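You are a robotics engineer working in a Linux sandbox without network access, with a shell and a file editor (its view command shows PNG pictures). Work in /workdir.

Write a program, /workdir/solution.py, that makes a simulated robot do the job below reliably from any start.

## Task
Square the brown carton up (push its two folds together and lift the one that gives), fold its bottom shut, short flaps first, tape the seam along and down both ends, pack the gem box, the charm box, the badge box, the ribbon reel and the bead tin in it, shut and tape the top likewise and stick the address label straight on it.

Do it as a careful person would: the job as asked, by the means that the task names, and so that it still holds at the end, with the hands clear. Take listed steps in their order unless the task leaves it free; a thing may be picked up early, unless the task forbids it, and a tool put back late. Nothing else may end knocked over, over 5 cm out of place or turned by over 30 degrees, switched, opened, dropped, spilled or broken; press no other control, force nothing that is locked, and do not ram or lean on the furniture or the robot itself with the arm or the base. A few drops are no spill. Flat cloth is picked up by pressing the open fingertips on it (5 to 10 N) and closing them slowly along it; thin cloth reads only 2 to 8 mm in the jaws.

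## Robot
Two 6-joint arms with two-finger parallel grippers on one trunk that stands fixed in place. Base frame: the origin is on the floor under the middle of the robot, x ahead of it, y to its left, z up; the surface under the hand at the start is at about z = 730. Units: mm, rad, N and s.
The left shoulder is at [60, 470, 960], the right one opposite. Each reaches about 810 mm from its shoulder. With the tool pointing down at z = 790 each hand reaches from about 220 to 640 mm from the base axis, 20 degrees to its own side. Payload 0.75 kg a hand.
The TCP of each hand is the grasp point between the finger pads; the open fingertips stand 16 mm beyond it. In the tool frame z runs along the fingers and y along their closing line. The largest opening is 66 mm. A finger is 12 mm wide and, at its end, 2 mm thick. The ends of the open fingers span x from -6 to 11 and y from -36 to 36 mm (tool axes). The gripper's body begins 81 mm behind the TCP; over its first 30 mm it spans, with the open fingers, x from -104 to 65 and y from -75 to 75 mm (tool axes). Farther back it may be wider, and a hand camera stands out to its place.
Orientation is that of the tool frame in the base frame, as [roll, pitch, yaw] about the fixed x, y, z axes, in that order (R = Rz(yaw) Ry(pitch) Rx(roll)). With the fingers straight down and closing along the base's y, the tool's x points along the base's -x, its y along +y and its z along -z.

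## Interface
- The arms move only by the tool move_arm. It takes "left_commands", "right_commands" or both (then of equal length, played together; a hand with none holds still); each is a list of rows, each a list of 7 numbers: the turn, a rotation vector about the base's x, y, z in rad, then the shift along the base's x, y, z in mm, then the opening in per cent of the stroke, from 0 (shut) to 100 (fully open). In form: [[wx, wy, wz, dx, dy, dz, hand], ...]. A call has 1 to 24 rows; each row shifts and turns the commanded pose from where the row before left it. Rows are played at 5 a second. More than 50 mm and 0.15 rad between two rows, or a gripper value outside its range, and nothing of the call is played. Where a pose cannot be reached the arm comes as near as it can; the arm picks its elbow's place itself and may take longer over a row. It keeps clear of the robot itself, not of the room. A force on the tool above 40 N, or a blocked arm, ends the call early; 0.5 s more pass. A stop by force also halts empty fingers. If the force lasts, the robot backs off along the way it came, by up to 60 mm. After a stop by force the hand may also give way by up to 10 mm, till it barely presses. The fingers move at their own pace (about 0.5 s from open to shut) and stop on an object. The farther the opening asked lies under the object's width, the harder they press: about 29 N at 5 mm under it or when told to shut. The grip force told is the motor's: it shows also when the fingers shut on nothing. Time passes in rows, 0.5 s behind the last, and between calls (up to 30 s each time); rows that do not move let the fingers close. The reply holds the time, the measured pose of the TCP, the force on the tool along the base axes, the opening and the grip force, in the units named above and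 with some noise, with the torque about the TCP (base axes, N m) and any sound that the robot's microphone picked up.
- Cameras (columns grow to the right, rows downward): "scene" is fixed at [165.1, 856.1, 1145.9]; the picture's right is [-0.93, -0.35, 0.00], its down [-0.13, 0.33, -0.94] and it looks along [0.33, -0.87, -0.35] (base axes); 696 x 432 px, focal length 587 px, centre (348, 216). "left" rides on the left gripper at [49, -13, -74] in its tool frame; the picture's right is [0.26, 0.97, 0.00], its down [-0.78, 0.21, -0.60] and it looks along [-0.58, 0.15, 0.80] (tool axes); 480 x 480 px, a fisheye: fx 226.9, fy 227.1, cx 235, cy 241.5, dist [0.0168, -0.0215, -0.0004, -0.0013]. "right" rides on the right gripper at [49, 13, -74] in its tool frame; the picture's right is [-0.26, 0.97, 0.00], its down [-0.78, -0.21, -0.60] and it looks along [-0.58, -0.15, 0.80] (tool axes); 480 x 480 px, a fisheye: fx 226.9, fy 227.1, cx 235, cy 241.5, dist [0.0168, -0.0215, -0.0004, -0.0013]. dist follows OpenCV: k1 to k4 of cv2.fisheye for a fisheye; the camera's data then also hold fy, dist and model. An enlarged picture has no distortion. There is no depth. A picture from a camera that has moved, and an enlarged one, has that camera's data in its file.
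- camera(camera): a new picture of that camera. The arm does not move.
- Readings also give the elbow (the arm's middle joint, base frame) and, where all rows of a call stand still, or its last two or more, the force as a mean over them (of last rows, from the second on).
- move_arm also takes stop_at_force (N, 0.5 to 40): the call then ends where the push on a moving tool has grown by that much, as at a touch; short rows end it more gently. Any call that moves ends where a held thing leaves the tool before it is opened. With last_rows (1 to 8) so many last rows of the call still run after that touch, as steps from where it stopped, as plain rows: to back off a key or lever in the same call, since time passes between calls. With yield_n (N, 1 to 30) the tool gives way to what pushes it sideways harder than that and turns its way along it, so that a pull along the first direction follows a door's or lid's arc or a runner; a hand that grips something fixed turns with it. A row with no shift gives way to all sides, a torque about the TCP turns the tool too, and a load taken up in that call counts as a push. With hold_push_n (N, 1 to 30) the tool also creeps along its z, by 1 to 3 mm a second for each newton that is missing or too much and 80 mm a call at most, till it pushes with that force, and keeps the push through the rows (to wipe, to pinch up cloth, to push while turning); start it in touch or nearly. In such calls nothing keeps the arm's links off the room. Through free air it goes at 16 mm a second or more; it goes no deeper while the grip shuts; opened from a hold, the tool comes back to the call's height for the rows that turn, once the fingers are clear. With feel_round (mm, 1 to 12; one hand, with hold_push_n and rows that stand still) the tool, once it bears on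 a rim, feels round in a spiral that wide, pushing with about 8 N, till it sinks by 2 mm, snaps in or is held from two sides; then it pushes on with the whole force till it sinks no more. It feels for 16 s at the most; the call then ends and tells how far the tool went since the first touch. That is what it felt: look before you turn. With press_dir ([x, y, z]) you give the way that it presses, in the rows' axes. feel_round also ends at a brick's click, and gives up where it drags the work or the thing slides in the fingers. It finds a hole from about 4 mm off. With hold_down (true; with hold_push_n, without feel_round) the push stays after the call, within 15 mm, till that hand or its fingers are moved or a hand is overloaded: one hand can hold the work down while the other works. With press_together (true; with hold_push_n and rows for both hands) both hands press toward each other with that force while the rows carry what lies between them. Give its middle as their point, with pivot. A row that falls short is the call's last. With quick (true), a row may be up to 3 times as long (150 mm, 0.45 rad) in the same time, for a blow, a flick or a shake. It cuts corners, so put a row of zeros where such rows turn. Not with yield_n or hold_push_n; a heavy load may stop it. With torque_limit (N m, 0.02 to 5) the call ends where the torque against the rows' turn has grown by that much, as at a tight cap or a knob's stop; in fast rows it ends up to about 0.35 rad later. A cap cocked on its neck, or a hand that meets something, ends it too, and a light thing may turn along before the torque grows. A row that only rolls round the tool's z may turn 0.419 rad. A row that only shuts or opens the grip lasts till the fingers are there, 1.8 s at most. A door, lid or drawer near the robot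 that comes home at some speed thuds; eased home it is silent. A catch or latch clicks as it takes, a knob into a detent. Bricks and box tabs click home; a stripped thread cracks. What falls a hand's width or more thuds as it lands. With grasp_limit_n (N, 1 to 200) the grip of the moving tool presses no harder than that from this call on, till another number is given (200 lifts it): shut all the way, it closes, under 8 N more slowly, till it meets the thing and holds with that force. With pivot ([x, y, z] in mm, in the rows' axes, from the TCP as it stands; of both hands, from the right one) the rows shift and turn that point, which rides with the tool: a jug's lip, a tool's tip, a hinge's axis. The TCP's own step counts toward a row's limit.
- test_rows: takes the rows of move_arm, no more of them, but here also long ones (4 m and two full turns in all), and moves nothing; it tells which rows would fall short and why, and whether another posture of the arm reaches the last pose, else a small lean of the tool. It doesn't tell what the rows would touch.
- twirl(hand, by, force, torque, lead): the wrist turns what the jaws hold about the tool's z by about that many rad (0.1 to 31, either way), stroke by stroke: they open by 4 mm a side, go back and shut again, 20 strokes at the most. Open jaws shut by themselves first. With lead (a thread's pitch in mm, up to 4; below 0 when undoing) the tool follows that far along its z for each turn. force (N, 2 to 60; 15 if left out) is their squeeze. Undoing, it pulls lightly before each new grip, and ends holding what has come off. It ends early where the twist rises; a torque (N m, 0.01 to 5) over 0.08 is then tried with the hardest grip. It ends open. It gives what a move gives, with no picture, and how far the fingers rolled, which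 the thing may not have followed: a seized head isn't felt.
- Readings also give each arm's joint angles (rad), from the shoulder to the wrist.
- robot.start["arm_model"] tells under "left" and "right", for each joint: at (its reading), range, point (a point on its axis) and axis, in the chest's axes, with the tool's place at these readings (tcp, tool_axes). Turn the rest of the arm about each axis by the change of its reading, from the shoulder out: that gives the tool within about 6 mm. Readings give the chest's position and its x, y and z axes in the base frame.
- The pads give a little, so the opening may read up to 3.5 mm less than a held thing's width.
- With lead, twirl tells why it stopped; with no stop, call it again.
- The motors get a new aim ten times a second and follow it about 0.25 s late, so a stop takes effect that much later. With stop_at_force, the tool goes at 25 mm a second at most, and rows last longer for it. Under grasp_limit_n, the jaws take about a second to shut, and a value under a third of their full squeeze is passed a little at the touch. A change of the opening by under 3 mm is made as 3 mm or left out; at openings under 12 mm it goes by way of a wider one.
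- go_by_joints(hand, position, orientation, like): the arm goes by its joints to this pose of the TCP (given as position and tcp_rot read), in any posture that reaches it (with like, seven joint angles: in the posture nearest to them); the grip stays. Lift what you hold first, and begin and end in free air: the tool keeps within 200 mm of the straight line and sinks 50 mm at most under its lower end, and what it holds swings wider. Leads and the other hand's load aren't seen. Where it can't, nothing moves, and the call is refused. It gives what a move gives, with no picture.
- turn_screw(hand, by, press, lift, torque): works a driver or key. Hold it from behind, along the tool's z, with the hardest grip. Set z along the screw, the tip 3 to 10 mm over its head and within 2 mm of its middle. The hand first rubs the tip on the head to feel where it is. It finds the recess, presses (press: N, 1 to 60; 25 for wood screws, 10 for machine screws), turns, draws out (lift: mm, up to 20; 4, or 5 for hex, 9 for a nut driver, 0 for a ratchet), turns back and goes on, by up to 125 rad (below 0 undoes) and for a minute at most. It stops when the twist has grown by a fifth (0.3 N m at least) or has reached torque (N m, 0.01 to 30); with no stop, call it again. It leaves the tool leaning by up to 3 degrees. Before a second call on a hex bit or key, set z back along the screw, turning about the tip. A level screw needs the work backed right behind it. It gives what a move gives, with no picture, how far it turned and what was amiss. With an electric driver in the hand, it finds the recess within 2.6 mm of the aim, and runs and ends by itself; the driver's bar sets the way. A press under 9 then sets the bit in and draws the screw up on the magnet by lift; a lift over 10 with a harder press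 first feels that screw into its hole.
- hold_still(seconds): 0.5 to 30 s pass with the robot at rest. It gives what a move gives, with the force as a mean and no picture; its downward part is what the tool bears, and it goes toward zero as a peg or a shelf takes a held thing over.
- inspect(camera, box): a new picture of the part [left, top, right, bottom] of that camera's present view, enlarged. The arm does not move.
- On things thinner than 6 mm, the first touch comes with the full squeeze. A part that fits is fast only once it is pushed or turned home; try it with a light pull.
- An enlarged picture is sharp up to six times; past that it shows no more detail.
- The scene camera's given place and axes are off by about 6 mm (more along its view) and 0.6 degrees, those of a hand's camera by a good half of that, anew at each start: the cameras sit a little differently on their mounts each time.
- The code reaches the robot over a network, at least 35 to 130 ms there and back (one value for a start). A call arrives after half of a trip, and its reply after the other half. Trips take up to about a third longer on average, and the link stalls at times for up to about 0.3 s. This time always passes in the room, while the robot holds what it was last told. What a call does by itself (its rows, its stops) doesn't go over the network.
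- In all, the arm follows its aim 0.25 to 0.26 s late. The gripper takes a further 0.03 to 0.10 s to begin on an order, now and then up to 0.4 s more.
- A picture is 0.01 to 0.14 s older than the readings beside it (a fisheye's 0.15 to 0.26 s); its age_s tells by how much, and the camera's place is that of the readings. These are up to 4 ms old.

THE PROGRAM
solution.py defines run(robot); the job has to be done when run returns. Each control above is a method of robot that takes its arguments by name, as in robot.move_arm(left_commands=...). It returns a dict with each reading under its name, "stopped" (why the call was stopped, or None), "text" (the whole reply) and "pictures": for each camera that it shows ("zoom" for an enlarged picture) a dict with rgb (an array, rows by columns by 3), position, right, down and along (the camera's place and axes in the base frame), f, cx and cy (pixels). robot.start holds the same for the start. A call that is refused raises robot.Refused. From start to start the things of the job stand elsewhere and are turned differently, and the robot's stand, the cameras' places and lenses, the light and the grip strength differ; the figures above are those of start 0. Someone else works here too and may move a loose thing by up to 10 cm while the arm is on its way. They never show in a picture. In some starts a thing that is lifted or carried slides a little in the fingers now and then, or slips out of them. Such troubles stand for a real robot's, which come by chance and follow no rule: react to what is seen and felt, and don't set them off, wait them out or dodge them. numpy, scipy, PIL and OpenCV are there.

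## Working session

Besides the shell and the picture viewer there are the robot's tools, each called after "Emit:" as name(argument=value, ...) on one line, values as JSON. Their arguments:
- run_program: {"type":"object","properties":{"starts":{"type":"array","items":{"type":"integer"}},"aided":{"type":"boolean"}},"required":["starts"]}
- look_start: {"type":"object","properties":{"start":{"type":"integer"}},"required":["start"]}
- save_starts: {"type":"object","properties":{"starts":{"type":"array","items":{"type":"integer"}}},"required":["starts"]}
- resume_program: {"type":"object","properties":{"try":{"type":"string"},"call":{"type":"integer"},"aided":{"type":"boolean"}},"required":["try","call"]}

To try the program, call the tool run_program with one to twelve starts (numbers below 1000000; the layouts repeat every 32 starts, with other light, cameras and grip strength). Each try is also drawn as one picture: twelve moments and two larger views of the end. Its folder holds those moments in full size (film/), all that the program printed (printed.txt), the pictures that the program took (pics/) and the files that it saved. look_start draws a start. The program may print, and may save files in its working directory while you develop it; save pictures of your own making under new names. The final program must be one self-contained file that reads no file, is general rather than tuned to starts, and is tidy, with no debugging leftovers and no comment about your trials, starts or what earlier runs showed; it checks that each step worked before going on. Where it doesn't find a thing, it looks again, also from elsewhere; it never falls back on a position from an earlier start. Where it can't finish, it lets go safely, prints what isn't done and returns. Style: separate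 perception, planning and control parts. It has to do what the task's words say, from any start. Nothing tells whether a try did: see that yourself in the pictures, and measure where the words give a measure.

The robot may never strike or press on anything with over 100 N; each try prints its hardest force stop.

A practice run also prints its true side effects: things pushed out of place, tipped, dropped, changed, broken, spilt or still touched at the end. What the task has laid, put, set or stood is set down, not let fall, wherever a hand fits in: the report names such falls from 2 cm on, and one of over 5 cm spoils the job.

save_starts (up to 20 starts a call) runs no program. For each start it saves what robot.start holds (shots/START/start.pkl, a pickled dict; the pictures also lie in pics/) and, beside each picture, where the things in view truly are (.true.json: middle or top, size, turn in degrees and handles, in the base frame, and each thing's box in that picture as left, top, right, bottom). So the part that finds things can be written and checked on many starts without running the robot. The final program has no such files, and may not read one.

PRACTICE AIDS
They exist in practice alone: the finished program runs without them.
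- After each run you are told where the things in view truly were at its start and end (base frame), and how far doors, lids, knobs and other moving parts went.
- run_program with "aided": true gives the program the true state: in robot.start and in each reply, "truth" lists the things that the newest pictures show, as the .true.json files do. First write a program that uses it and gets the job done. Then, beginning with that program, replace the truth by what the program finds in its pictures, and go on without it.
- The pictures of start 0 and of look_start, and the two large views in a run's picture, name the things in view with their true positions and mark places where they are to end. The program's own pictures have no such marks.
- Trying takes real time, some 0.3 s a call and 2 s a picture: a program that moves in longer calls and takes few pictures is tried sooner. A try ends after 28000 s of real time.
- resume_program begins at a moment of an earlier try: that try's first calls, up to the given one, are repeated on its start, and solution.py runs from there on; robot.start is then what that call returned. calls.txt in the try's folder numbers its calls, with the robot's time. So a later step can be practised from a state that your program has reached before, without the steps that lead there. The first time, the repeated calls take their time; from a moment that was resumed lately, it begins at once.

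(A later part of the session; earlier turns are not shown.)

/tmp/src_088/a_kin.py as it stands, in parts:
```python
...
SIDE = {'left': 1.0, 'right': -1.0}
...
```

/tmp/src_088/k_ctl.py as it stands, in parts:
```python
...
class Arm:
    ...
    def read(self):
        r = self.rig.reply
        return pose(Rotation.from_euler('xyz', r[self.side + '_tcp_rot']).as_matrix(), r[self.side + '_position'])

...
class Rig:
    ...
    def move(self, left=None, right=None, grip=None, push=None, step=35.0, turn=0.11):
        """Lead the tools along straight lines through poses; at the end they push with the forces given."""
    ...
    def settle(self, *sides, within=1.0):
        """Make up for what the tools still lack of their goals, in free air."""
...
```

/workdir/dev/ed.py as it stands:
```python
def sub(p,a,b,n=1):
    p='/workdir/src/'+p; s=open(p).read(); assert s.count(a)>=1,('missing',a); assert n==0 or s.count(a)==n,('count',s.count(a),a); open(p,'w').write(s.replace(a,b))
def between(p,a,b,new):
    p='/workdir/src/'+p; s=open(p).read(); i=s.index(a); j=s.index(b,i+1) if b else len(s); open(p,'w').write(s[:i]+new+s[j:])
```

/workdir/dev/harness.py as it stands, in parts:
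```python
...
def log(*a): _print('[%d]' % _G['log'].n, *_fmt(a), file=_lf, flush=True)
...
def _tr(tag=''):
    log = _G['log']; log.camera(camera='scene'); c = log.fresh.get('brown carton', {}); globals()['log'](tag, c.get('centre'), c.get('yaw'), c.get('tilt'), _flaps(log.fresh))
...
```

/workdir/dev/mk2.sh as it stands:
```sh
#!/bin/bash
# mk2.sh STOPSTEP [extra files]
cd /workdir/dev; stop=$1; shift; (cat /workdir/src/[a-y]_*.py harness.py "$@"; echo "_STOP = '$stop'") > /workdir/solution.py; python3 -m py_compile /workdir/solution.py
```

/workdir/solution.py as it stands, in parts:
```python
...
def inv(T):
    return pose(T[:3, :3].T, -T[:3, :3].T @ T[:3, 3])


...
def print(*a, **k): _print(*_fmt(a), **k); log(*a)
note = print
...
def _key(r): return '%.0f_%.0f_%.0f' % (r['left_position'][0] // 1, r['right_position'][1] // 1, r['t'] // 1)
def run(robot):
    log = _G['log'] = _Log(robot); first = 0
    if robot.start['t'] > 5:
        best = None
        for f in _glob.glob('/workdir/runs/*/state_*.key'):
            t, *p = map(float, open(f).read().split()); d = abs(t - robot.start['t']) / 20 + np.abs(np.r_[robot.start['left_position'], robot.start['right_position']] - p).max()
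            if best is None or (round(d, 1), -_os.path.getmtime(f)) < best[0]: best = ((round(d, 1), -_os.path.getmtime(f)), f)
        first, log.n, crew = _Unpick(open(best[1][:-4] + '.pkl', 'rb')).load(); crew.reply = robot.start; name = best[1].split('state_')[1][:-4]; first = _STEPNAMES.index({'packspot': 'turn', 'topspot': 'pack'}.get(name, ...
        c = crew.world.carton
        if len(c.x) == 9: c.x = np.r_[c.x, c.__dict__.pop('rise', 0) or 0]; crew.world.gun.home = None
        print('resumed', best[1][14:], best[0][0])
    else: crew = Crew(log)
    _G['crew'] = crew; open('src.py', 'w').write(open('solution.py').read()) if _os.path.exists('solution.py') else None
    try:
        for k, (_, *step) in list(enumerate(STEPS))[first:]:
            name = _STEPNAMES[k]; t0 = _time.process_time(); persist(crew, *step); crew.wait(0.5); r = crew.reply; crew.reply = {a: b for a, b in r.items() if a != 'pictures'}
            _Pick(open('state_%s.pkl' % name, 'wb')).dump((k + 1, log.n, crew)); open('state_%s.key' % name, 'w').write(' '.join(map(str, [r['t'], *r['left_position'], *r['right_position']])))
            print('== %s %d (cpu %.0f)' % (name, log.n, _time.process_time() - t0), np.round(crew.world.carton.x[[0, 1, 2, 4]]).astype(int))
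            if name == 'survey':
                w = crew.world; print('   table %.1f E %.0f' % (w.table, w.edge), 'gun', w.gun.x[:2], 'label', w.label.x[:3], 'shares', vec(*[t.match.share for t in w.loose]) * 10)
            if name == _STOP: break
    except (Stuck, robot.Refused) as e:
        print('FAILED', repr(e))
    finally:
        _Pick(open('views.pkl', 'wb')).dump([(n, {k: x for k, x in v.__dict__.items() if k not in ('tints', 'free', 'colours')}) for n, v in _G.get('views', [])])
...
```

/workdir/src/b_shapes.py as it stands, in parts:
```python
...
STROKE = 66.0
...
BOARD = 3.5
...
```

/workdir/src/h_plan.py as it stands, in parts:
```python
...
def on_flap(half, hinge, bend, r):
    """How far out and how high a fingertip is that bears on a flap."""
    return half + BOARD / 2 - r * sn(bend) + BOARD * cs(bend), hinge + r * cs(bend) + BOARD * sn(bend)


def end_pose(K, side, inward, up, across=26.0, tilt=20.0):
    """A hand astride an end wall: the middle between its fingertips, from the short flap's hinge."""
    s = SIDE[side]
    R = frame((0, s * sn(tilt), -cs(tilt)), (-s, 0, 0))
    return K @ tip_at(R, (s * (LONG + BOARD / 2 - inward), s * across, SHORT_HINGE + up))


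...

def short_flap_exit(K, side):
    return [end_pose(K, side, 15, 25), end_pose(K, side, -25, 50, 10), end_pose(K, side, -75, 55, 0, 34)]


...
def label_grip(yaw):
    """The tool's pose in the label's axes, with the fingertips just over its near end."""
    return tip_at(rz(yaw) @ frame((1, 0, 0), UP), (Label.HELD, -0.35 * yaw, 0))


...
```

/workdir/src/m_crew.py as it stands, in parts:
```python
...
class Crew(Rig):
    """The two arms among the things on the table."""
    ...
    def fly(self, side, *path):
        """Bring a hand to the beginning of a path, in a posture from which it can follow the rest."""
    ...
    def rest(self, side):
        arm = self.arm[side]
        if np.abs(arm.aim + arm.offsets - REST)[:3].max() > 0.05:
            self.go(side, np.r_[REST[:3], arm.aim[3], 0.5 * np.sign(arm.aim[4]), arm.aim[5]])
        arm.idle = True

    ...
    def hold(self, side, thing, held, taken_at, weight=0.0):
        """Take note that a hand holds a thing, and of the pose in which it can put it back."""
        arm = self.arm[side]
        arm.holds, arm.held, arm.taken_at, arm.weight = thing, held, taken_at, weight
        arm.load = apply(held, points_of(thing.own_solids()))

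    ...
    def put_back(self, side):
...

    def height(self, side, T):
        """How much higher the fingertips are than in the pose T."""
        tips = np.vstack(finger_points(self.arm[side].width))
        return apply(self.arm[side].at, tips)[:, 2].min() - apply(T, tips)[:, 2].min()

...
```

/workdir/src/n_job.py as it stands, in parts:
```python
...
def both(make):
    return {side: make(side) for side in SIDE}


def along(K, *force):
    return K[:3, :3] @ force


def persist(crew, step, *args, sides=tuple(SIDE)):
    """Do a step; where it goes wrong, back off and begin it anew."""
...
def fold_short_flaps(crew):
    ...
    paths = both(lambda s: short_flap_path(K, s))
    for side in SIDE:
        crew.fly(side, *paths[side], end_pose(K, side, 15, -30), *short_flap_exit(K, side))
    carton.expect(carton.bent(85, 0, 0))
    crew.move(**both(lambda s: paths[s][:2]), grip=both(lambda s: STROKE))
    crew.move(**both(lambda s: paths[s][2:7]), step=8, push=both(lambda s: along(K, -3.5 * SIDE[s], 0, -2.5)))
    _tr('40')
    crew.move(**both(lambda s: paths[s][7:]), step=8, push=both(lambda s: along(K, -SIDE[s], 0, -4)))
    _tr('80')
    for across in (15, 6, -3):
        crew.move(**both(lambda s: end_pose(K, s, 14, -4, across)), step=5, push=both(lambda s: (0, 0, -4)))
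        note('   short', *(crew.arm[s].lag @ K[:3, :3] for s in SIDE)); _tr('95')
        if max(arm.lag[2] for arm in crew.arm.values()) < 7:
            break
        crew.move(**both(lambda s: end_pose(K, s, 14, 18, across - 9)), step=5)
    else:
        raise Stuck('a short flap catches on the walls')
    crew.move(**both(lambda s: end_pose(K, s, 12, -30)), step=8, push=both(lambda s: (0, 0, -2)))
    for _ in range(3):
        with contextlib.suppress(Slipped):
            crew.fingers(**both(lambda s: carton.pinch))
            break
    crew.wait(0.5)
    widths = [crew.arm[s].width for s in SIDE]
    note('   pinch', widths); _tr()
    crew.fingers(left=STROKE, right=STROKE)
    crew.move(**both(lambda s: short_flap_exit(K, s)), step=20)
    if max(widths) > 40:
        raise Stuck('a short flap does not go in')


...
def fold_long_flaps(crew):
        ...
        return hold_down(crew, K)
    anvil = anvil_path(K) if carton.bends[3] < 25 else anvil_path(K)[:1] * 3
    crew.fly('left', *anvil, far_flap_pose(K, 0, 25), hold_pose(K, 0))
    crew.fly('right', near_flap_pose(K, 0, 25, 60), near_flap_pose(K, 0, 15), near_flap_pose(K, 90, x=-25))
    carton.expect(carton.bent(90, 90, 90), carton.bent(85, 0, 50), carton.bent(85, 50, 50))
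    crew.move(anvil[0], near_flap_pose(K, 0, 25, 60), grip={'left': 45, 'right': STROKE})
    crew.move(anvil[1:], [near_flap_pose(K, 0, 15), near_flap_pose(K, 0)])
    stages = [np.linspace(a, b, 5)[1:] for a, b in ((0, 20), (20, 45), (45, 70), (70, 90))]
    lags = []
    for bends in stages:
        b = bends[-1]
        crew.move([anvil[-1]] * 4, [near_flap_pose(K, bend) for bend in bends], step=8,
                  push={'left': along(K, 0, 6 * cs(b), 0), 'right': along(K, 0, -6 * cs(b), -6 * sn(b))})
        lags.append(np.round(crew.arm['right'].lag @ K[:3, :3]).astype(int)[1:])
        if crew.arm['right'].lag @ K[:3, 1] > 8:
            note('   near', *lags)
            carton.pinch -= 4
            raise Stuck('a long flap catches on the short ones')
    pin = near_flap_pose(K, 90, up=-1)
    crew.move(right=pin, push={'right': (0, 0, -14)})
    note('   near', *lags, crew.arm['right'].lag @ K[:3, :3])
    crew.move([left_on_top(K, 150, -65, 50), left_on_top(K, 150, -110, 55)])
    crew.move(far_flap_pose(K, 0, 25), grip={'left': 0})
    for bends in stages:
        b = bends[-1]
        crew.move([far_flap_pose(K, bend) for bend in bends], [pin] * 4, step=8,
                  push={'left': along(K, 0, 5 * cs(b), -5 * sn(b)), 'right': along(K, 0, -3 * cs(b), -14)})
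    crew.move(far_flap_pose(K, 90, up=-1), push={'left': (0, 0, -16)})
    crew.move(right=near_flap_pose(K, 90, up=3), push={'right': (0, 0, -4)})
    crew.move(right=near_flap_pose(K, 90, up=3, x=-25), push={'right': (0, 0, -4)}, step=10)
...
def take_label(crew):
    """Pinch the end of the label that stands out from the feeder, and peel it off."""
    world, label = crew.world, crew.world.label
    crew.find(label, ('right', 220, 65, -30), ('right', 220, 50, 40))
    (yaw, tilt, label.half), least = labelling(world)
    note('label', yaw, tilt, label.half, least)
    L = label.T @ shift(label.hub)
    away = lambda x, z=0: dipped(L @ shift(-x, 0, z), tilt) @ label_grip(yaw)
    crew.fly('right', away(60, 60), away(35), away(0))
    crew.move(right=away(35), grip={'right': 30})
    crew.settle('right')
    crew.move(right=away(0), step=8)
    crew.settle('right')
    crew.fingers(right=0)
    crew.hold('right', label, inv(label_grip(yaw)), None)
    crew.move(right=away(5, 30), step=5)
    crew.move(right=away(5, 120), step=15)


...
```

```bash
cd /workdir; cat src/g_route.py src/e_see.py
```

```text
# ---------------------------------------------------------------- planning: ways through the room
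class Stuck(Exception):
    """A step cannot be carried out."""


class Slipped(Stuck):
    """Something has left the fingers."""


REST = vec(0.1, -0.45, 2.05, 0.0, 1.2, 0.0)


def clearance(points, solids):
    return min((s.distance(points).min() for s in solids), default=999.0)


def arm_points(side, q, load):
    T, joints, _ = chain(side, q)
    under_forearm = np.linspace(joints[3], joints[2], 5) - 30 * UP
    return np.vstack([apply(T, load), under_forearm])


def hand_solids(T):
    return [block((-28, 26), (-62, 62), (-73, 16), T), block((-116, 63), (-76, 76), (-137, -70), T),
            block((-45, 45), (-45, 45), (-250, -137), T)]


def forearm(side, q):
    elbow, wrist = chain(side, q)[1][2:4]
    return block((-30, 30), (-30, 30), (0, FORE), pose(frame(wrist - elbow, np.cross(UP, wrist - elbow)), elbow))


def raised(side, q, by):
    T = chain(side, q)[0]
    back = unit((shoulder(side) - T[:3, 3]) * (1, 1, 0))
    higher = joints_for(side, shift(by * (UP + 0.5 * back)) @ T, q)
    if higher is None or room(higher) < 0.03 or np.abs(higher - q).max() > 0.9:
        return q - vec(0, by / 450, 0, 0, 0, 0)
    return higher


def route(side, q0, q1, solids, load):
    """Postures by which an arm gets from q0 to q1 with its hand, and what it holds, clear of some solids."""
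    free = lambda q: clearance(arm_points(side, q, load), solids)
    wanted = min(20.0, free(q0) - 3, free(q1) - 3)
    ups = [(raised(side, q0, h), raised(side, q1, h)) for h in (70.0, 160.0)]
    ways = [[]] + [way for a, b in ups for way in ([a], [b], [a, b])]
    a, b = ups[1]
    for bend in (REST[4], 0.3):
        home = [np.r_[REST[:3], q[3], bend * np.sign(q[4]), q[5]] for q in (q0, q1)]
        ways += [[a, *home, b], [a, (a + home[0]) / 2, (b + home[1]) / 2, b]]
    best = (-np.inf, None)
    for way in ways:
        stops = [q0, *way, q1]
        least = min(free(q) for a, b in zip(stops, stops[1:])
                    for q in np.linspace(a, b, 2 + int(np.abs(b - a).max() / 0.1)))
        if least >= wanted:
            return stops[1:]
        best = max(best, (least, stops[1:]), key=lambda w: w[0])
    if best[0] < min(0.0, wanted) - 4:
        raise Stuck('no clear way for the %s hand' % side)
    return best[1]


def choose(options, margins, enough):
    """The first option whose margins are all enough, or else the one that lacks least; also its least margin."""
    best, chosen = np.inf, None
    for option in options:
        lack, least = 0.0, np.inf
        for m in margins(option):
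            lack, least = lack + max(enough - m, 0) ** 3, min(least, m)
            if lack >= best:
                break
        else:
            best, chosen = lack, (option, least)
            if not lack:
                break
    return chosen


def swept(poses, points=hand_points()):
    return np.vstack([apply(T, points) for T in poses])


def margin(side, poses, solids=(), points=hand_points()):
    """How well a hand can follow a path, in mm: its clearance, with 150 mm for each rad that its joints have left."""
    joints = 150 * best_posture(side, poses)[1]
    return joints if joints < -50 else min(joints, clearance(swept(poses, points), solids))


def by_cost(*choices):
    """All combinations from some lists of (value, cost), the cheapest first."""
    combined = sorted(itertools.product(*choices), key=lambda c: sum(cost for _, cost in c))
    return [tuple(value for value, _ in c) for c in combined]


def around(middle, reach, step, cost=1.0):
    """Values round a middle, each with a cost that grows with its distance from there."""
    return [(middle + d, cost * (d / reach) ** 2) for d in np.arange(-reach, reach + 1e-6, step)]


def aimed(side, eye, target, roll, dip=0.0):
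    """The tool pose whose camera stands at `eye` and has `target` in the free part of its picture."""
    z = unit(np.asarray(target, float) - eye)
    out = unit((np.asarray(eye) - shoulder(side)) * (1, 1, 0))
    return tip_at(frame(z, np.cross(UP, out)) @ rz(roll) @ ry(dip), eye, (49, -13 * SIDE[side], -74))


def outlook(side, target, distance, rise, turn, solids, load):
    """A tool pose to look at a target from: about `rise` degrees above it, `turn` degrees round from the shoulder."""
    home = heading(shoulder(side) - target)

    def pose_for(turn, rise, distance, roll):
        eye = target + distance * rz(home + turn) @ vec(cs(rise), 0, sn(rise))
        return aimed(side, eye, target, roll, 12)

    options = by_cost(around(turn, 60, 20, 2), around(rise, 24, 12), around(distance, 50, 50), around(0, 60, 30))
    return pose_for(*choose(options, lambda o: [margin(side, [pose_for(*o)], solids, load)], 25)[0])


# ---------------------------------------------------------------- perception: finding things by their outlines
def table_white(views):
    """The colour of the grey table in one camera, as a gain for each channel."""
    seen = []
    for v in views:
        flat, px = v.flattened(shift(0, 0, TABLE), np.arange(360, 620, 8.0), np.arange(-400, 420, 8.0))
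        seen.append(flat[sample(v.free, px) > 0.5].astype(float))
    rgb = np.vstack(seen)
    rgb = rgb[(rgb.min(1) > 60) & (rgb.max(1) < 240)]
    rgb /= rgb.mean(1, keepdims=True)
    white = np.ones(3)
    for leeway in (0.2, 0.12, 0.07, 0.04):
        white = np.median(rgb[np.abs(rgb - white).max(1) < leeway], 0)
    return white


def mosaic(views, image, z, xs, ys):
    """What the views show of a level plane, each place mostly from the cameras right above it."""
    X, Y = np.meshgrid(xs, ys, indexing='ij')
    pts = np.dstack([X, Y, np.full_like(X, z)])
    total, weight = np.zeros(X.shape), np.full(X.shape, 1e-9)
    for v in views:
        px = v.project(pts)
        w = sample(v.free, px) * ((v.eye[2] - z) / np.linalg.norm(pts - v.eye, axis=2)) ** 8
        total += w * sample(image(v), px)
        weight += w
    return total / weight


def table_edge(views):
    """The x at which the grey top begins."""
    xs = np.arange(205, 460, 2.0)
    grey = lambda v: ((np.abs(v.colours[1]) < 0.1) & (v.colours[0] > 60)).astype(np.float32)
    share = mosaic(views, grey, TABLE, xs, np.arange(-400, 420, 6.0)).mean(1)
    return xs[ndimage.gaussian_filter1d(share, 2, order=1).argmax()]


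def board_solid(marks):
    """The leaning instruction board, from the marks that were seen on it."""
    marks = marks[(marks[:, 0] > 560) & (marks[:, 0] < 950) & (np.abs(marks[:, 2] - TABLE - 160) < 75)]
    if len(marks) < 30:
        return block((0, 300), (-500, 500), (-50, 400), pose(ry(30), (600, 0, TABLE)))
    foot = np.median(marks[:, 0] - math.tan(math.radians(30)) * (marks[:, 2] - TABLE))
    y0, y1 = np.percentile(marks[:, 1], (3, 97))
    return block((-3, 300), (y0 - 60, y1 + 60), (-50, 400), pose(ry(30), (foot, 0, TABLE)))


def outline(view, solids, step):
    """Where a body stands out from what is behind it: for each such point of an edge its solid's number,
    its place in that solid's axes, and the outward normal in the picture."""
    edges = [s.edges(step) for s in solids]
    k = np.repeat(np.arange(len(solids)), [len(p) for p, _ in edges])
    own = np.vstack([p for p, _ in edges])
    pts = np.vstack([apply(s.T, p) for s, (p, _) in zip(solids, edges)])
    rays = pts - view.eye
    aside = np.cross(rays, np.vstack([d @ s.T[:3, :3].T for s, (_, d) in zip(solids, edges)]))
    aside *= (np.linalg.norm(rays, axis=1) / view.f[0] / (np.linalg.norm(aside, axis=1) + 1e-9))[:, None]
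    tests = rays + vec(-0.3, 0.3, -3, 3)[:, None, None] * aside
    hit = np.isfinite(np.min([s.entry(view.eye, tests) for s in solids], 0))
    out = np.where(hit[0], 1, -1)
    px = view.project(pts)
    keep = (hit[0] != hit[1]) & ~np.where(hit[0], hit[3], hit[2]) & (sample(view.free, px) > 0.5)
    for screen in view.screens:
        keep &= np.isinf(screen.entry(view.eye, rays))
    normals = view.project(pts + out[:, None] * aside) - px
    return k[keep], own[keep], (normals / (np.linalg.norm(normals, axis=1, keepdims=True) + 1e-9))[keep]


def placed(solids, k, own):
    T = np.array([s.T for s in solids])[k]
    return np.einsum('nij,nj->ni', T[:, :3, :3], own) + T[:, :3, 3]


class Match:
    """A model laid on pictures: its figures, and the number and share of its outline points that lie on edges."""

    def __init__(self, x, hits, share):
        self.x, self.hits, self.share = x, hits, share


def fit(views, model, x, spread, step=8.0, reaches=(9, 5, 3, 2)):
    """Draw a model onto the edges in some views. model(x) gives solids for each colour; `spread` tells how far
    each figure may be off."""
    x0, spread = np.r_[x, 0.0], np.r_[spread, 0.7]
    x, hits, points = x0, 0, 0
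    for reach in reaches:
        found, parts = [], model(x[:-1])
        for v in views:
            for colour, solids in parts.items():
                k, own, n = outline(v, solids, step)
                if len(k):
                    px = v.project(placed(solids, k, own))
                    off, fall = find_edges(v.tint(colour), px, n, reach)
                    found.append((v, colour, k, own, n, px + off[:, None] * n, fall))
        if not found:
            return Match(x[:-1], 0, 0.0)
        sure = np.clip((np.concatenate([f[-1] for f in found]) - 0.12) / 0.2, 0, 1)

        def misses(x):
            parts = model(x[:-1])
            return x[-1] + np.concatenate([((v.project(placed(parts[colour], k, own)) - seen) * n).sum(1)
                                           for v, colour, k, own, n, seen, _ in found])

        for scale in (reach / 2, reach / 3):
            w = 0.5 * sure / np.hypot(scale, misses(x))
            x = gauss_newton(lambda x: np.r_[w * misses(x), (x - x0) / spread], x, 0.02)
        hits, points = np.sum((np.abs(misses(x)) < 1.5) & (sure > 0.4)), len(sure)
    return Match(x[:-1], hits, hits / points)


def search(views, model, x, span, turns, pitch=7.0):
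    """The likeliest few starts for a fit, with a model's first figures (x, y, yaw) varied."""
    moves = np.arange(-(span // pitch), span // pitch + 1) * pitch
    moves = np.stack(np.meshgrid(moves, moves, [0.0], indexing='ij'), -1)[:, :, 0]
    scores = np.zeros((len(turns), *moves.shape[:2]))
    for v in views:
        blur = max(1.0, 0.6 * pitch * v.f[0] / np.linalg.norm(v.eye - (x[0], x[1], TABLE + 50)))
        soft = {colour: cv2.GaussianBlur(v.tint(colour), (0, 0), blur) for colour in model(x)}
        for i, turn in enumerate(turns):
            for colour, solids in model(np.r_[x[:2], x[2] + turn, x[3:]]).items():
                k, own, n = outline(v, solids, 2.5 * pitch)
                if len(k):
                    px = v.project(placed(solids, k, own) + moves[:, :, None])
                    fall = sample(soft[colour], px - blur * n) - sample(soft[colour], px + blur * n)
                    scores[i] += (fall * sample(v.free, px)).sum(-1)
    peaks = np.argwhere(scores == ndimage.maximum_filter(scores, (3, 5, 5), mode='nearest'))
    peaks = sorted(peaks, key=lambda p: -scores[tuple(p)])[:3]
    return [np.r_[x[:2] + moves[a, b, :2], x[2] + turns[i], x[3:]] for i, a, b in peaks]


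def locate(views, model, x, spread, span, turns, step=8.0, pitch=7.0):
    """Search for a model round a guess, and fit it."""
    starts = search(views, model, np.asarray(x, float), span, turns, pitch)
    return max((fit(views, model, s, spread, step) for s in starts), key=lambda m: m.hits * m.share)


def best_views(views, point, count):
    """Those views that have a point well in sight, near and from above."""
    def merit(v):
        ring = v.project(np.asarray(point) + [(40 * cs(a), 40 * sn(a), 0) for a in range(0, 360, 45)])
        way = v.eye - point
        return sample(v.free, ring).mean() * way[2] / (way @ way)
    ranked = sorted(views, key=merit, reverse=True)[:count]
    return [v for v in ranked if merit(v) >= 0.35 * merit(ranked[0])]


def blobs(views, colour, z, size, xs, ys, board):
    """The places off the board with the most of a colour within a size, the best first."""
    amount = mosaic(views, lambda v: v.tint(colour) ** (4 if colour == 'white' else 1), z, xs, ys)
    amount = ndimage.white_tophat(amount, round(1.3 * size / (xs[1] - xs[0])), mode='nearest')
    amount *= board.distance(np.stack(np.meshgrid(xs, ys, [TABLE], indexing='ij'), -1)[:, :, 0]) > 0
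    amount = ndimage.gaussian_filter(amount, 0.55 * size / (xs[1] - xs[0]), mode='constant')
    peaks = np.argwhere((amount == ndimage.maximum_filter(amount, 9)) & (amount > max(0.01, 0.3 * amount.max())))
    return [vec(xs[i], ys[j], z) for i, j in sorted(peaks, key=lambda p: -amount[tuple(p)])[:4]]


def sighted(thing, views, world, anywhere=True):
    """Find a thing in some views, first where it was last seen; tells whether it is there."""
    step = 2 + thing.size / 25
    good = lambda m: m.share >= thing.share and m.hits >= 20
    found, variants = [], thing.variants()
    if thing.x is not None:
        near = best_views(views, thing.centre, 4)
        found = [fit(near, thing.parts, x, thing.spread(x), step) for x in variants]
    if anywhere and not any(m.share > thing.share + 0.15 for m in found):
        xs, ys = np.arange(world.edge - 20, world.edge + 520, 5), np.arange(-700, 700, 5.0)
        height = world.table + thing.centre_at(variants[0])[2] - variants[0][3]
        for point in blobs(views, thing.colour, height, thing.size, xs, ys, world.board):
            for x in variants:
                x = np.r_[x[:2] + (point - thing.centre_at(x))[:2], x[2], world.table, x[4:]]
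                found.append(locate(best_views(views, point, 4), thing.parts, x, thing.spread(x),
                                    20 + thing.size / 5, thing.turns, step, 4 + thing.size / 40))
    best = max(filter(good, found), key=lambda m: m.hits * m.share, default=None)
    if best:
        thing.x, thing.match = best.x, best
    return best is not None


def seen_in_hand(thing, view, held):
    """A held thing's pose in the tool's axes, from the pose that it should have."""
    slid = lambda x: pose(ry(x[3]) @ rx(x[4]) @ rz(x[5]), x[:3]) @ held
    model = lambda x: thing.parts_at(view.tool @ slid(x))
    found = [fit([view], model, vec(0, 0, z, turn, 0, 0), (8, 1.5, 8, 10, 2, 2), 3, (16, 10, 5, 3))
             for z, turn in ((0, 0), (0, 12), (0, -12), (10, 0))]
    best = max(found, key=lambda m: m.hits * m.share)
    thing.match = best
    return slid(best.x) if best.share >= 0.5 and best.hits >= 20 else held


def label_in_hand(label, views, tool, held):
    """The held label's pose in the tool's axes, from the pose that it should have; None if it is not there."""
    grip = shift(label.HELD, 0, 0)
    slid = lambda x: held @ grip @ pose(rz(x[2]), (x[0], x[1], 0)) @ inv(grip)
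    model = lambda x: {'white': label.drooping(tool @ slid(x), x[3])}
    found = [fit(views, model, vec(0, 0, turn, droop), (3, 6, 10, 15), 4, (16, 10, 5, 3))
             for turn in (0, -10, 10) for droop in (5, 25)]
    label.match = max(found, key=lambda m: m.hits * m.share)
    return slid(label.match.x) if label.match.share >= 0.4 and label.match.hits >= 15 else None


def label_on_top(label, views, K):
    """The label's place and turn on the top of a carton; None if it is not there."""
    model = lambda x: label.parts_at(on_table(*x))
    match = locate(views, model, vec(*K[:2, 3], yaw_of(K), K[2, 3] + TOP), (10, 10, 10, 2), 70, np.arange(-20, 21, 10), 5)
    L = inv(K) @ on_table(*match.x)
    return (*L[:2, 3], yaw_of(L)) if match.share >= 0.4 and match.hits >= 20 else None


def tape_shown(views, K, depth):
    """For each stretch of the seam and of both ends, down to a depth, how much richer its colour is than that of the
    card beside it; infinite for one that no view shows."""
    stretches = [((s, 0, TOP), UP) for s in np.linspace(-102, 102, 13)]
    stretches += [((end * (LONG + BOARD), 0, TOP - z), vec(end, 0, 0)) for end in (1, -1) for z in np.arange(16, depth, 10)]
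    across = np.outer([(10, 13, 16), (-10, -13, -16), (42, 48, 54), (-42, -48, -54)], (0, 1, 0))
    found = []
    for point, normal in stretches:
        pts, ratios = apply(K, point + across), []
        for v in views:
            px, rays = v.project(pts), pts - v.eye
            hidden = any((s.entry(v.eye, rays) < 1).any() for s in v.screens)
            if not hidden and sample(v.free, px).min() > 0.5 and unit(rays[0]) @ K[:3, :3] @ normal < -0.12:
                rich = np.median(sample(np.abs(v.colours[1]), px).reshape(4, 3), 1)
                ratios.append(rich[:2].min() / max(rich[2:].mean(), 0.05))
        found.append(max(ratios, default=np.inf))
    return np.array(found)
```

```bash
cd /workdir/dev; cat > x_short.py <<'EOF'
def short_flap_path(K, side):
    places = [(-75, 55, 15, 34), (-59, 49, 15, 34)]
    for bend in range(0, 81, 10):
        inward, up = on_flap(-BOARD / 2, 0, bend, 49)
        places.append((-inward - 34, up, 15, np.interp(bend, (0, 30), (34, 20))))
    return [end_pose(K, side, *place) for place in places]
def _xs(crew):
    carton = crew.world.carton
    K = carton.K
    paths = both(lambda s: short_flap_path(K, s))
    for side in SIDE:
        crew.fly(side, *paths[side], end_pose(K, side, 15, -30), *short_flap_exit(K, side))
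    crew.move(**both(lambda s: paths[s][:2]), grip=both(lambda s: STROKE))
    crew.settle(*SIDE, within=2)
    _tr('start')
    for k in range(2, 11):
        b = 10 * (k - 2)
        f = (-3.5 * b / 40, -2.5 * b / 40) if b <= 40 else (np.interp(b, (40, 80), (-3.5, -1)), np.interp(b, (40, 80), (-2.5, -4)))
        crew.move(**both(lambda s: paths[s][k]), step=8, push=both(lambda s: along(K, f[0] * SIDE[s], 0, f[1])))
        log('     lag', *(crew.arm[s].lag @ K[:3, :3] for s in SIDE)); _tr(str(b))
    crew.move(**both(lambda s: end_pose(K, s, 14, -4, 15)), step=5, push=both(lambda s: (0, 0, -4)))
    log('     lag', *(crew.arm[s].lag @ K[:3, :3] for s in SIDE)); _tr('95')
STEPS = STEPS[:3] + (('x', _xs),)
EOF
./mk2.sh tape x_short.py; grep "==" ../runs/088_start*/printed.txt | grep stand
```

```text
../runs/088_start0/printed.txt:== stand 174 (cpu 3) [416 -58 145  82]
../runs/088_start2/printed.txt:== stand 322 (cpu 3) [415 -60 143  89]
../runs/088_start20/printed.txt:== stand 191 (cpu 5) [411 -28 149  88]
../runs/088_start3/printed.txt:== stand 209 (cpu 4) [415 -59 144  87]
```

Emit:
resume_program(try="089_start20", call=155, aided=true)

```text
start 20: the program ran to its end; ended at 285 s after 27 calls; force stops 0; side effects: oc carton left bottom is still touched; oc carton back bottom is still touched; oc carton right bottom is still touched; picture: runs/090_start20/film.png
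truly, at the start (base frame, mm): brown carton middle [497.0, 153.0, 732.0], turned -90.0 degrees; gem box middle [492.0, 360.0, 744.0], turned -69.0 degrees; brown carton inside top [457.0, 154.0, 808.0], turned -90.0 degrees; charm box middle [395.0, 320.0, 745.0], turned 142.0 degrees; badge box middle [442.0, 476.0, 742.0], turned 62.0 degrees; ribbon reel middle [616.0, 470.0, 744.0], turned 37.0 degrees; bead tin middle [610.0, 353.0, 743.0], turned -42.0 degrees; address label middle [619.0, -338.0, 805.0], turned -115.0 degrees; brown carton back bottom flap middle [411.0, 4.0, 741.0], turned to 0.0 degrees (shut 90.0, open 0.0); brown carton right bottom flap middle [415.0, -31.0, 734.0], turned to -0.0 degrees (shut 90.0, open 0.0); brown carton back wall middle [495.0, 3.0, 741.0], turned to 178.0 degrees (shut 90.0, open 0.0); brown carton right wall middle [495.0, -32.0, 734.0], turned to 2.0 degrees (shut 90.0, open 0.0); brown carton front bottom flap middle [413.0, 154.0, 732.0], turned to 0.0 degrees (shut 90.0, open 0.0); brown carton left bottom flap middle [417.0, 189.0, 738.0], turned to 0.0 degrees (shut 90.0, open 0.0); brown carton left wall middle [497.0, 188.0, 738.0], turned to 2.0 degrees (shut 90.0, open 0.0); brown carton back top flap middle [579.0, 3.0, 741.0], turned to 0.0 degrees (shut 90.0, open 0.0)
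truly, at the end (base frame, mm): brown carton middle [480.0, 48.0, 851.0], turned 148.0 degrees; gem box middle [492.0, 360.0, 744.0], turned -69.0 degrees; brown carton inside top [439.0, -18.0, 891.0], turned 148.0 degrees; charm box middle [394.0, 327.0, 745.0], turned 143.0 degrees; badge box middle [442.0, 476.0, 742.0], turned 62.0 degrees; ribbon reel middle [616.0, 470.0, 744.0], turned 37.0 degrees; bead tin middle [610.0, 353.0, 743.0], turned -42.0 degrees; address label middle [619.0, -338.0, 805.0], turned -115.0 degrees; brown carton right bottom flap middle [373.0, 22.0, 898.0], turned to 82.3 degrees (shut 90.0, open 0.0); brown carton left bottom flap middle [500.0, -54.0, 900.0], turned to 79.1 degrees (shut 90.0, open 0.0); brown carton right wall middle [341.0, 43.0, 851.0], turned to 87.2 degrees (shut 90.0, open 0.0); brown carton left wall middle [531.0, -75.0, 851.0], turned to 87.2 degrees (shut 90.0, open 0.0); brown carton back bottom flap middle [392.0, -81.0, 935.0], turned to -3.1 degrees (shut 90.0, open 0.0); brown carton front bottom flap middle [481.0, 49.0, 935.0], turned to -1.7 degrees (shut 90.0, open 0.0); brown carton back wall middle [393.0, -79.0, 851.0], turned to 92.8 degrees (shut 90.0, open 0.0); brown carton right top flap middle [341.0, 43.0, 771.0], turned to -0.0 degrees (shut 90.0, open 0.0)
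truly, parts that move: brown carton back bottom flap turns from 90 (shut) to 0 (open) degrees: 0 at the start, -6.5 to 1.5 on the way, -3.1 at the end; brown carton right bottom flap turns from 90 (shut) to 0 (open) degrees: -0 at the start, -0 to 82.3 on the way, 82.3 at the end; brown carton back wall turns from 90 (shut) to 0 (open) degrees: 178 at the start, 45 to 178 on the way, 92.8 at the end; brown carton right wall turns from 90 (shut) to 0 (open) degrees: 2 at the start, 2 to 135 on the way, 87.2 at the end; brown carton front bottom flap turns from 90 (shut) to 0 (open) degrees: 0 at the start, -3.9 to 0.3 on the way, -1.7 at the end; brown carton left bottom flap turns from 90 (shut) to 0 (open) degrees: 0 at the start, 0 to 79.1 on the way, 79.1 at the end; brown carton left wall turns from 90 (shut) to 0 (open) degrees: 2 at the start, 2 to 94.1 on the way, 87.2 at the end; brown carton back top flap turns from 90 (shut) to 0 (open) degrees: 0 at the start, 0 to 0 on the way, 0 at the end
resumed 089_start20/state_stand.key 0.3
== tape 182 (cpu 0) [433 -11 148  92]
```

```bash
cd /workdir; cat runs/090_start20/log.txt | cut -c1-200
```

```text
[155] resumed 089_start20/state_stand.key 0.3
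[161] start [467.0, 52.0, 851.0] 148.0 90 BBF=1 FBF=0 LBF=1 LTF=-0 LW=91 RBF=1 RTF=-0 RW=91
[162]      lag [-0.3  2.4 -0.2] [-11.5   4.5  -0.3]
[163] 0 [477.0, 44.0, 851.0] 148.0 90 BBF=1 BW=94 FBF=0 LBF=8 LTF=-0 LW=86 RBF=7 RW=86
[164]      lag [-1.4  0.3 -0.9] [-9.3  5.5 -0.1]
[165] 10 [486.0, 37.0, 852.0] 146.0 90 BBF=0 BW=102 FBF=0 LBF=12 LTF=-0 LW=78 RBF=11 RW=78
[166]      lag [-1.7  0.9 -0.8] [-10.    6.3  -1.7]
[167] 20 [484.0, 39.0, 852.0] 147.0 90 BBF=-1 BW=101 FBF=-1 LBF=17 LTF=-0 LW=79 RBF=19 RW=79
[168]      lag [-1.6  3.1 -1. ] [-13.4   5.3  -0.7]
[169] 30 [482.0, 41.0, 851.0] 148.0 90 BBF=-2 BW=100 FBF=-2 LBF=22 LTF=-0 LW=80 RBF=26 RW=80
[170]      lag [-0.4  4.  -0.7] [-13.4   5.1   1.4]
[171] 40 [479.0, 43.0, 851.0] 148.0 90 BBF=-4 BW=99 FBF=-2 LBF=29 LTF=-0 LW=81 RBF=37 RW=81
[172]      lag [0.8 4.4 1.1] [-16.9   5.    4.8]
[173] 50 [479.0, 43.0, 851.0] 148.0 90 BBF=-5 BW=99 FBF=-3 LBF=34 LTF=-0 LW=81 RBF=45 RW=81
[174]      lag [0.7 4.3 2.6] [-18.3   4.6   8.2]
[175] 60 [479.0, 43.0, 851.0] 148.0 90 BBF=-6 BW=98 FBF=-4 LBF=42 LTF=-0 LW=82 RBF=52 RW=82
[176]      lag [-2.5  3.5  4.1] [-18.5   5.1   8.5]
[177] 70 [479.0, 43.0, 851.0] 148.0 90 BBF=-6 BW=96 FBF=-4 LBF=55 LTF=-0 LW=84 RBF=61 RW=84
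[178]      lag [-3.4  2.6  7.2] [-19.3   5.4  11.3]
[179] 80 [479.0, 44.0, 851.0] 148.0 90 BBF=-5 BW=94 FBF=-4 LBF=63 LTF=-0 LW=86 RBF=68 RW=86
[180]      lag [-6.9 -1.7 11. ] [-16.3   2.5  16.6]
[181] 95 [480.0, 48.0, 851.0] 148.0 90 BBF=-3 BW=93 FBF=-2 LBF=79 LTF=-0 LW=87 RBF=82 RW=87
[182] == tape 182 (cpu 0) [433 -11 148  92]
```

```bash
cd /workdir/dev; python3 - <<'EOF'
s=open('x_short.py').read()
s=s.replace("[(-75, 55, 15, 34), (-59, 49, 15, 34)]","[(-75, 55, 31, 34), (-59, 49, 31, 34)]").replace("up, 15, np","up, np.interp(bend, (0, 20, 30, 60, 80), (31, 21, 10, 10, 15)), np")
open('x_short.py','w').write(s)
EOF
./mk2.sh tape x_short.py
```

```text
(no output)
```

Emit:
resume_program(try="089_start20", call=155, aided=true)

```text
start 20: the program ran to its end; ended at 287 s after 29 calls; force stops 0; side effects: oc carton left bottom is still touched; oc carton right bottom is still touched; picture: runs/091_start20/film.png
truly, at the start (base frame, mm): brown carton middle [497.0, 153.0, 732.0], turned -90.0 degrees; gem box middle [492.0, 360.0, 744.0], turned -69.0 degrees; brown carton inside top [457.0, 154.0, 808.0], turned -90.0 degrees; charm box middle [395.0, 320.0, 745.0], turned 142.0 degrees; badge box middle [442.0, 476.0, 742.0], turned 62.0 degrees; ribbon reel middle [616.0, 470.0, 744.0], turned 37.0 degrees; bead tin middle [610.0, 353.0, 743.0], turned -42.0 degrees; address label middle [619.0, -338.0, 805.0], turned -115.0 degrees; brown carton back bottom flap middle [411.0, 4.0, 741.0], turned to 0.0 degrees (shut 90.0, open 0.0); brown carton right bottom flap middle [415.0, -31.0, 734.0], turned to -0.0 degrees (shut 90.0, open 0.0); brown carton back wall middle [495.0, 3.0, 741.0], turned to 178.0 degrees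 (shut 90.0, open 0.0); brown carton right wall middle [495.0, -32.0, 734.0], turned to 2.0 degrees (shut 90.0, open 0.0); brown carton front bottom flap middle [413.0, 154.0, 732.0], turned to 0.0 degrees (shut 90.0, open 0.0); brown carton left bottom flap middle [417.0, 189.0, 738.0], turned to 0.0 degrees (shut 90.0, open 0.0); brown carton left wall middle [497.0, 188.0, 738.0], turned to 2.0 degrees (shut 90.0, open 0.0); brown carton back top flap middle [579.0, 3.0, 741.0], turned to 0.0 degrees (shut 90.0, open 0.0)
truly, at the end (base frame, mm): brown carton middle [481.0, 43.0, 851.0], turned 139.0 degrees; gem box middle [492.0, 360.0, 744.0], turned -69.0 degrees; brown carton inside top [431.0, -15.0, 891.0], turned 139.0 degrees; charm box middle [394.0, 327.0, 745.0], turned 143.0 degrees; badge box middle [442.0, 476.0, 742.0], turned 62.0 degrees; ribbon reel middle [616.0, 470.0, 744.0], turned 37.0 degrees; bead tin middle [610.0, 353.0, 743.0], turned -42.0 degrees; address label middle [619.0, -338.0, 805.0], turned -115.0 degrees; brown carton left bottom flap middle [488.0, -67.0, 889.0], turned to 96.1 degrees (shut 90.0, open 0.0); brown carton right bottom flap middle [378.0, 32.0, 888.0], turned to 97.7 degrees (shut 90.0, open 0.0); brown carton left wall middle [518.0, -91.0, 851.0], turned to 92.4 degrees (shut 90.0, open 0.0); brown carton right wall middle [348.0, 55.0, 851.0], turned to 92.4 degrees (shut 90.0, open 0.0); brown carton back bottom flap middle [385.0, -79.0, 935.0], turned to -1.5 degrees (shut 90.0, open 0.0); brown carton front bottom flap middle [481.0, 43.0, 935.0], turned to -1.5 degrees (shut 90.0, open 0.0); brown carton back wall middle [385.0, -78.0, 851.0], turned to 87.6 degrees (shut 90.0, open 0.0); brown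 carton right top flap middle [348.0, 55.0, 771.0], turned to -0.0 degrees (shut 90.0, open 0.0)
truly, parts that move: brown carton back bottom flap turns from 90 (shut) to 0 (open) degrees: 0 at the start, -2 to 1.4 on the way, -1.5 at the end; brown carton right bottom flap turns from 90 (shut) to 0 (open) degrees: -0 at the start, -0 to 97.7 on the way, 97.7 at the end; brown carton back wall turns from 90 (shut) to 0 (open) degrees: 178 at the start, 85 to 178 on the way, 87.6 at the end; brown carton right wall turns from 90 (shut) to 0 (open) degrees: 2 at the start, 2 to 95 on the way, 92.4 at the end; brown carton front bottom flap turns from 90 (shut) to 0 (open) degrees: 0 at the start, -3.1 to 0 on the way, -1.5 at the end; brown carton left bottom flap turns from 90 (shut) to 0 (open) degrees: 0 at the start, 0 to 96.1 on the way, 96.1 at the end; brown carton left wall turns from 90 (shut) to 0 (open) degrees: 2 at the start, 2 to 95 on the way, 92.4 at the end; brown carton back top flap turns from 90 (shut) to 0 (open) degrees: 0 at the start, 0 to 0 on the way, 0 at the end
resumed 089_start20/state_stand.key 0.3
== tape 184 (cpu 0) [433 -11 148  92]
```

```bash
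cd /workdir; cat runs/091_start20/log.txt | cut -c1-200
```

```text
[155] resumed 089_start20/state_stand.key 0.3
[163] start [467.0, 52.0, 851.0] 148.0 90 BBF=1 FBF=0 LBF=1 LTF=-0 LW=91 RBF=1 RTF=-0 RW=91
[164]      lag [ 2.7  4.4 -1. ] [-13.    5.7   2. ]
[165] 0 [474.0, 46.0, 852.0] 148.0 90 BBF=1 BW=92 FBF=0 LBF=7 LTF=-0 LW=88 RBF=7 RTF=-0 RW=88
[166]      lag [ 1.2  3.4 -2.6] [-13.3   7.1   2.3]
[167] 10 [479.0, 42.0, 851.0] 146.0 90 BBF=1 BW=93 FBF=0 LBF=13 LTF=-0 LW=87 RBF=12 RTF=-0 RW=87
[168]      lag [ 0.7  1.  -3.8] [-11.4   7.8  -0.7]
[169] 20 [483.0, 39.0, 851.0] 142.0 90 BBF=1 BW=93 FBF=0 LBF=20 LTF=-0 LW=87 RBF=18 RW=87
[170]      lag [ 1.2  1.8 -3.3] [-11.4   5.3   0.5]
[171] 30 [479.0, 43.0, 851.0] 138.0 90 BBF=1 BW=86 FBF=0 LBF=23 LW=94 RBF=24 RTF=-0 RW=94
[172]      lag [ 1.2  2.8 -2.6] [-11.8   5.6   1.2]
[173] 40 [478.0, 43.0, 851.0] 138.0 90 BBF=-0 BW=85 FBF=-0 LBF=33 LW=95 RBF=34 RTF=-0 RW=95
[174]      lag [ 2.1  3.1 -1.2] [-13.6   5.5   3.9]
[175] 50 [478.0, 44.0, 851.0] 138.0 90 BBF=-1 BW=85 FBF=-2 LBF=40 LW=95 RBF=43 RTF=-0 RW=95
[176]      lag [ 1.2  3.6 -1.2] [-15.    5.4   6.4]
[177] 60 [478.0, 44.0, 851.0] 138.0 90 BBF=-2 BW=85 FBF=-3 LBF=48 LW=95 RBF=55 RTF=-0 RW=95
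[178]      lag [ 0.6  2.8 -0.6] [-14.   5.   6.]
[179] 70 [479.0, 43.0, 851.0] 139.0 90 BBF=-2 BW=86 FBF=-2 LBF=61 LW=94 RBF=66 RTF=-0 RW=94
[180]      lag [-0.4  2.1 -0.7] [-13.2   5.8   3.7]
[181] 80 [480.0, 42.0, 851.0] 139.0 90 BBF=-2 BW=87 FBF=-2 LBF=75 LW=93 RBF=78 RTF=-0 RW=93
[182]      lag [-1.8  2.3  0.3] [-12.    4.6   3.7]
[183] 95 [481.0, 43.0, 851.0] 139.0 90 BBF=-2 BW=88 FBF=-2 LBF=96 LW=92 RBF=97 RTF=-0 RW=92
[184] == tape 184 (cpu 0) [433 -11 148  92]
```

```bash
cd /workdir/dev; cat > /tmp/e.py <<'EOF'
from ed import *
between('h_plan.py', "def short_flap_path", "def short_flap_exit", '''def short_flap_path(K, side):
    """The open hand comes from outside a short flap and lays it over with its inner finger. That leans, and bears on
    the flap's edge at first; it is led so that it always pushes on the middle, since the carton would shear."""
    places = [(-75, 55, 28, 34), (-59, 49, 28, 34)]
    for bend in range(0, 81, 10):
        inward, up = on_flap(-BOARD / 2, 0, bend, 49)
        places.append((-inward - 34, up, np.interp(bend, (10, 35), (28, 16)), np.interp(bend, (0, 30), (34, 20))))
    return [end_pose(K, side, *place) for place in places]


''')
sub('h_plan.py', "end_pose(K, side, -25, 50, 10), end_pose(K, side, -75, 55, 0, 34)]", "end_pose(K, side, -25, 50), end_pose(K, side, -75, 55, 28, 34)]")
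sub('n_job.py', """        note('   short', *(crew.arm[s].lag @ K[:3, :3] for s in SIDE)); _tr('95')
""", """        note('   short', *(crew.arm[s].lag @ K[:3, :3] for s in SIDE))
        _tr('95')
""")
sub('n_job.py', """    note('   pinch', widths); _tr()
""", """    log('   pinch', widths)
""")
sub('n_job.py', "    _tr('80')\n", "")
sub('n_job.py', "for across in (15, 6, -3):", "for across in (16, 6, -3):")
sub('n_job.py', "    lags = []\n", "")
sub('n_job.py', "        lags.append(np.round(crew.arm['right'].lag @ K[:3, :3]).astype(int)[1:])\n", "        log('   near', crew.arm['right'].lag @ K[:3, :3])\n")
sub('n_job.py', "            note('   near', *lags)\n", "")
sub('n_job.py', "    note('   near', *lags, crew.arm['right'].lag @ K[:3, :3])\n", "    log('   near', crew.arm['right'].lag @ K[:3, :3])\n")
s = open('/workdir/src/n_job.py').read()
open('/workdir/src/n_job.py', 'w').write(s + '''

def run(robot):
    crew = Crew(robot)
    for done, (_, *step) in enumerate(STEPS):
        try:
            persist(crew, *step)
        except Exception as trouble:
            print('Giving up (%s). Not done: %s' % (trouble, ', '.join(what for what, *_ in STEPS[done:])))
            break
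    crew.clear_away()
''')
sub('m_crew.py', "    def height(self, side, T):", '''    def clear_away(self):
        """Leave both hands empty and away from the work."""
        for side, arm in self.arm.items():
            with contextlib.suppress(Stuck, self.robot.Refused):
                if arm.holds:
                    self.put_back(side)
                self.rest(side)

    def height(self, side, T):''')
sub('n_job.py', "crew.hold('right', label, inv(label_grip(yaw)), None)", "crew.hold('right', label, inv(label_grip(yaw)), away(0))")
EOF
PYTHONPATH=. python3 /tmp/e.py
cat > clean.py <<'EOF'
import glob, re, sys
src = ''.join(open(f).read() for f in sorted(glob.glob('/workdir/src/[a-y]_*.py')))
out = ''.join(l for l in src.splitlines(True) if not re.match(r'\s*(note|log|_tr)\(', l))
compile(out, 'solution.py', 'exec')
open(sys.argv[1] if len(sys.argv) > 1 else '/workdir/solution.py', 'w').write(out)
EOF
python3 clean.py /tmp/clean.py; python3 -m pyflakes /tmp/clean.py 2>&1 | head; cat p1.py lay.py | head -80
```

```text
python3.13: No module named pyflakes
exec(open("lay.py").read())
d=lambda T:'(%.0f,%.0f,%.0f)'%(*T[:2,3],yaw_of(T))
lo=lambda g:(lambda a:'%d@%d'%(a.min(),a.argmin()))(I(g))
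for i in map(int,sys.argv[1:]):
    w=layout(i)
    if not w: print(i,'incomplete'); continue
    t0=time.time(); c=w.carton; o=[i,'E%d g%d'%(w.edge,w.gun.x[1])]
    C=squaring_spot(w)
    if C is not None: c.put(C)
    c.x[4]=87
    K,m=choose(shutting_spots(w,ON_FLAPS),lambda K:shutting_margins(w,K,ON_FLAPS),20); o+=['shut',d(K),lo(shutting_margins(w,K,ON_FLAPS))]
    o+=['c%.0f'%carrying(w,K,15)[1]]; c.x=c.standing(shift(5,-12,0)@K@pose(rz(6)),ON_FLAPS,SHUT)
    o+=['s%.0f'%sliding(w,K)[1]]
    e,m=turning_over(w); K=e.middles[-1]@pose(rx(180)); o+=['flip',lo(e.margins(w))]
    c.x=c.standing(K,ON_BOTTOM,OPEN); c.x[3]=730; packed=[]
    for it in w.items:
        mg=lambda K:packing_margins(w,K,it)
        if min(mg(c.K))<8:
            K,m=choose(packing_spots(w),mg,20)
            if min(mg(c.K))<min(m-8,8): o+=['>'+d(K),lo(mg(K)),'c%.0f'%carrying(w,K,15)[1]]; c.x=c.standing(K,ON_BOTTOM,OPEN)
        way,held,m=picking(it,w.solids(it)); wy,m2=lowering(c,it,held,packed); o+=['%.0f/%.0f'%(m,margin("left",wy,[ROBOT_BODY]))]; it.put(berth(c.K,it)); packed+=it.solids(); w.loose.remove(it)
    K,m=choose(shutting_spots(w,ON_BOTTOM),lambda K:shutting_margins(w,K,ON_BOTTOM),20); (s,h),m=carrying(w,K,2); c.x=c.standing(shift(5,-12,0)@K@pose(rz(4)),ON_BOTTOM,SHUT)
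    print(*o,'top',d(K),lo(shutting_margins(w,K,ON_BOTTOM)),'c%.0f s%.0f'%(m,sliding(w,K)[1]),'lab %.0f'%labelling(w)[1],'%.0fs'%(time.time()-t0),flush=True)
exec(open('/workdir/dev/u2.py').read())
KNOWN=json.load(open('/workdir/dev/known.json')) if os.path.exists('/workdir/dev/known.json') else {}
def layout(i):
    T=truth(i); T.update(KNOWN.get(str(i),{})); w=World(); w.table=730.0
    if 'brown carton' not in T or 'address label' not in T or any(t.name not in T for t in w.items): return None
    c=T['brown carton']; l=T['address label']
    if 'red tape gun' in T: g=T['red tape gun']['centre']
    else: g=(min((449,499,549),key=lambda x:abs(x-39-c['centre'][0]-25)),min(range(-381,-180,50),key=lambda y:abs(y+361-(0.7*c['centre'][1]+0.3*(l['centre'][1]+520)))))
    w.edge=g[0]-201; w.gun.x=vec(*g[:2],2,730)
    w.board=block((-3,300),(g[1]+45,g[1]+525),(-50,400),pose(ry(30),(w.edge+390,0,730)))
    w.carton.x=vec(*c['centre'][:2],c['yaw']+90,730,2,0,0,0,0,0)
    w.label.x=vec(*l['centre'][:2],l['yaw']+90,730)
    for t in w.items: t.x=vec(*T[t.name]['centre'][:2],T[t.name]['yaw'],730)
    return w
def why(side,path,solids,pts=hand_points()):
    q,l=best_posture(side,path)
    if q is None: print('  unreachable start'); return
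    out=[]
    for k,T in enumerate(path):
        if k:
            qs,_=follow(side,between(path[k-1:k+1],60,0.2),q)
            if qs is None: out.append('X'); break
            q=qs[-1]
        r={'lo%d'%(q-LOW).argmin():(q-LOW).min(),'hi%d'%(HIGH-q).argmin():(HIGH-q).min(),'reach':(604-(UPPER+FORE)*math.cos((q[2]-BEND)/2))/150,'sing':abs(q[4])-0.1}
        r={a:150*b for a,b in r.items()}
        for i,s in enumerate(solids): r['s%d'%i]=s.distance(apply(T,pts)).min()
        a=min(r,key=r.get); out.append('%s=%.0f'%(a,r[a]))
    print('  ',side,'%.0f'%(150*l),' '.join(out))
I=lambda g:np.round(list(g)).astype(int)
np.set_printoptions(legacy="1.25",precision=0)
```

```bash
cd /workdir/dev; ./mk2.sh label
```

```text
(no output)
```

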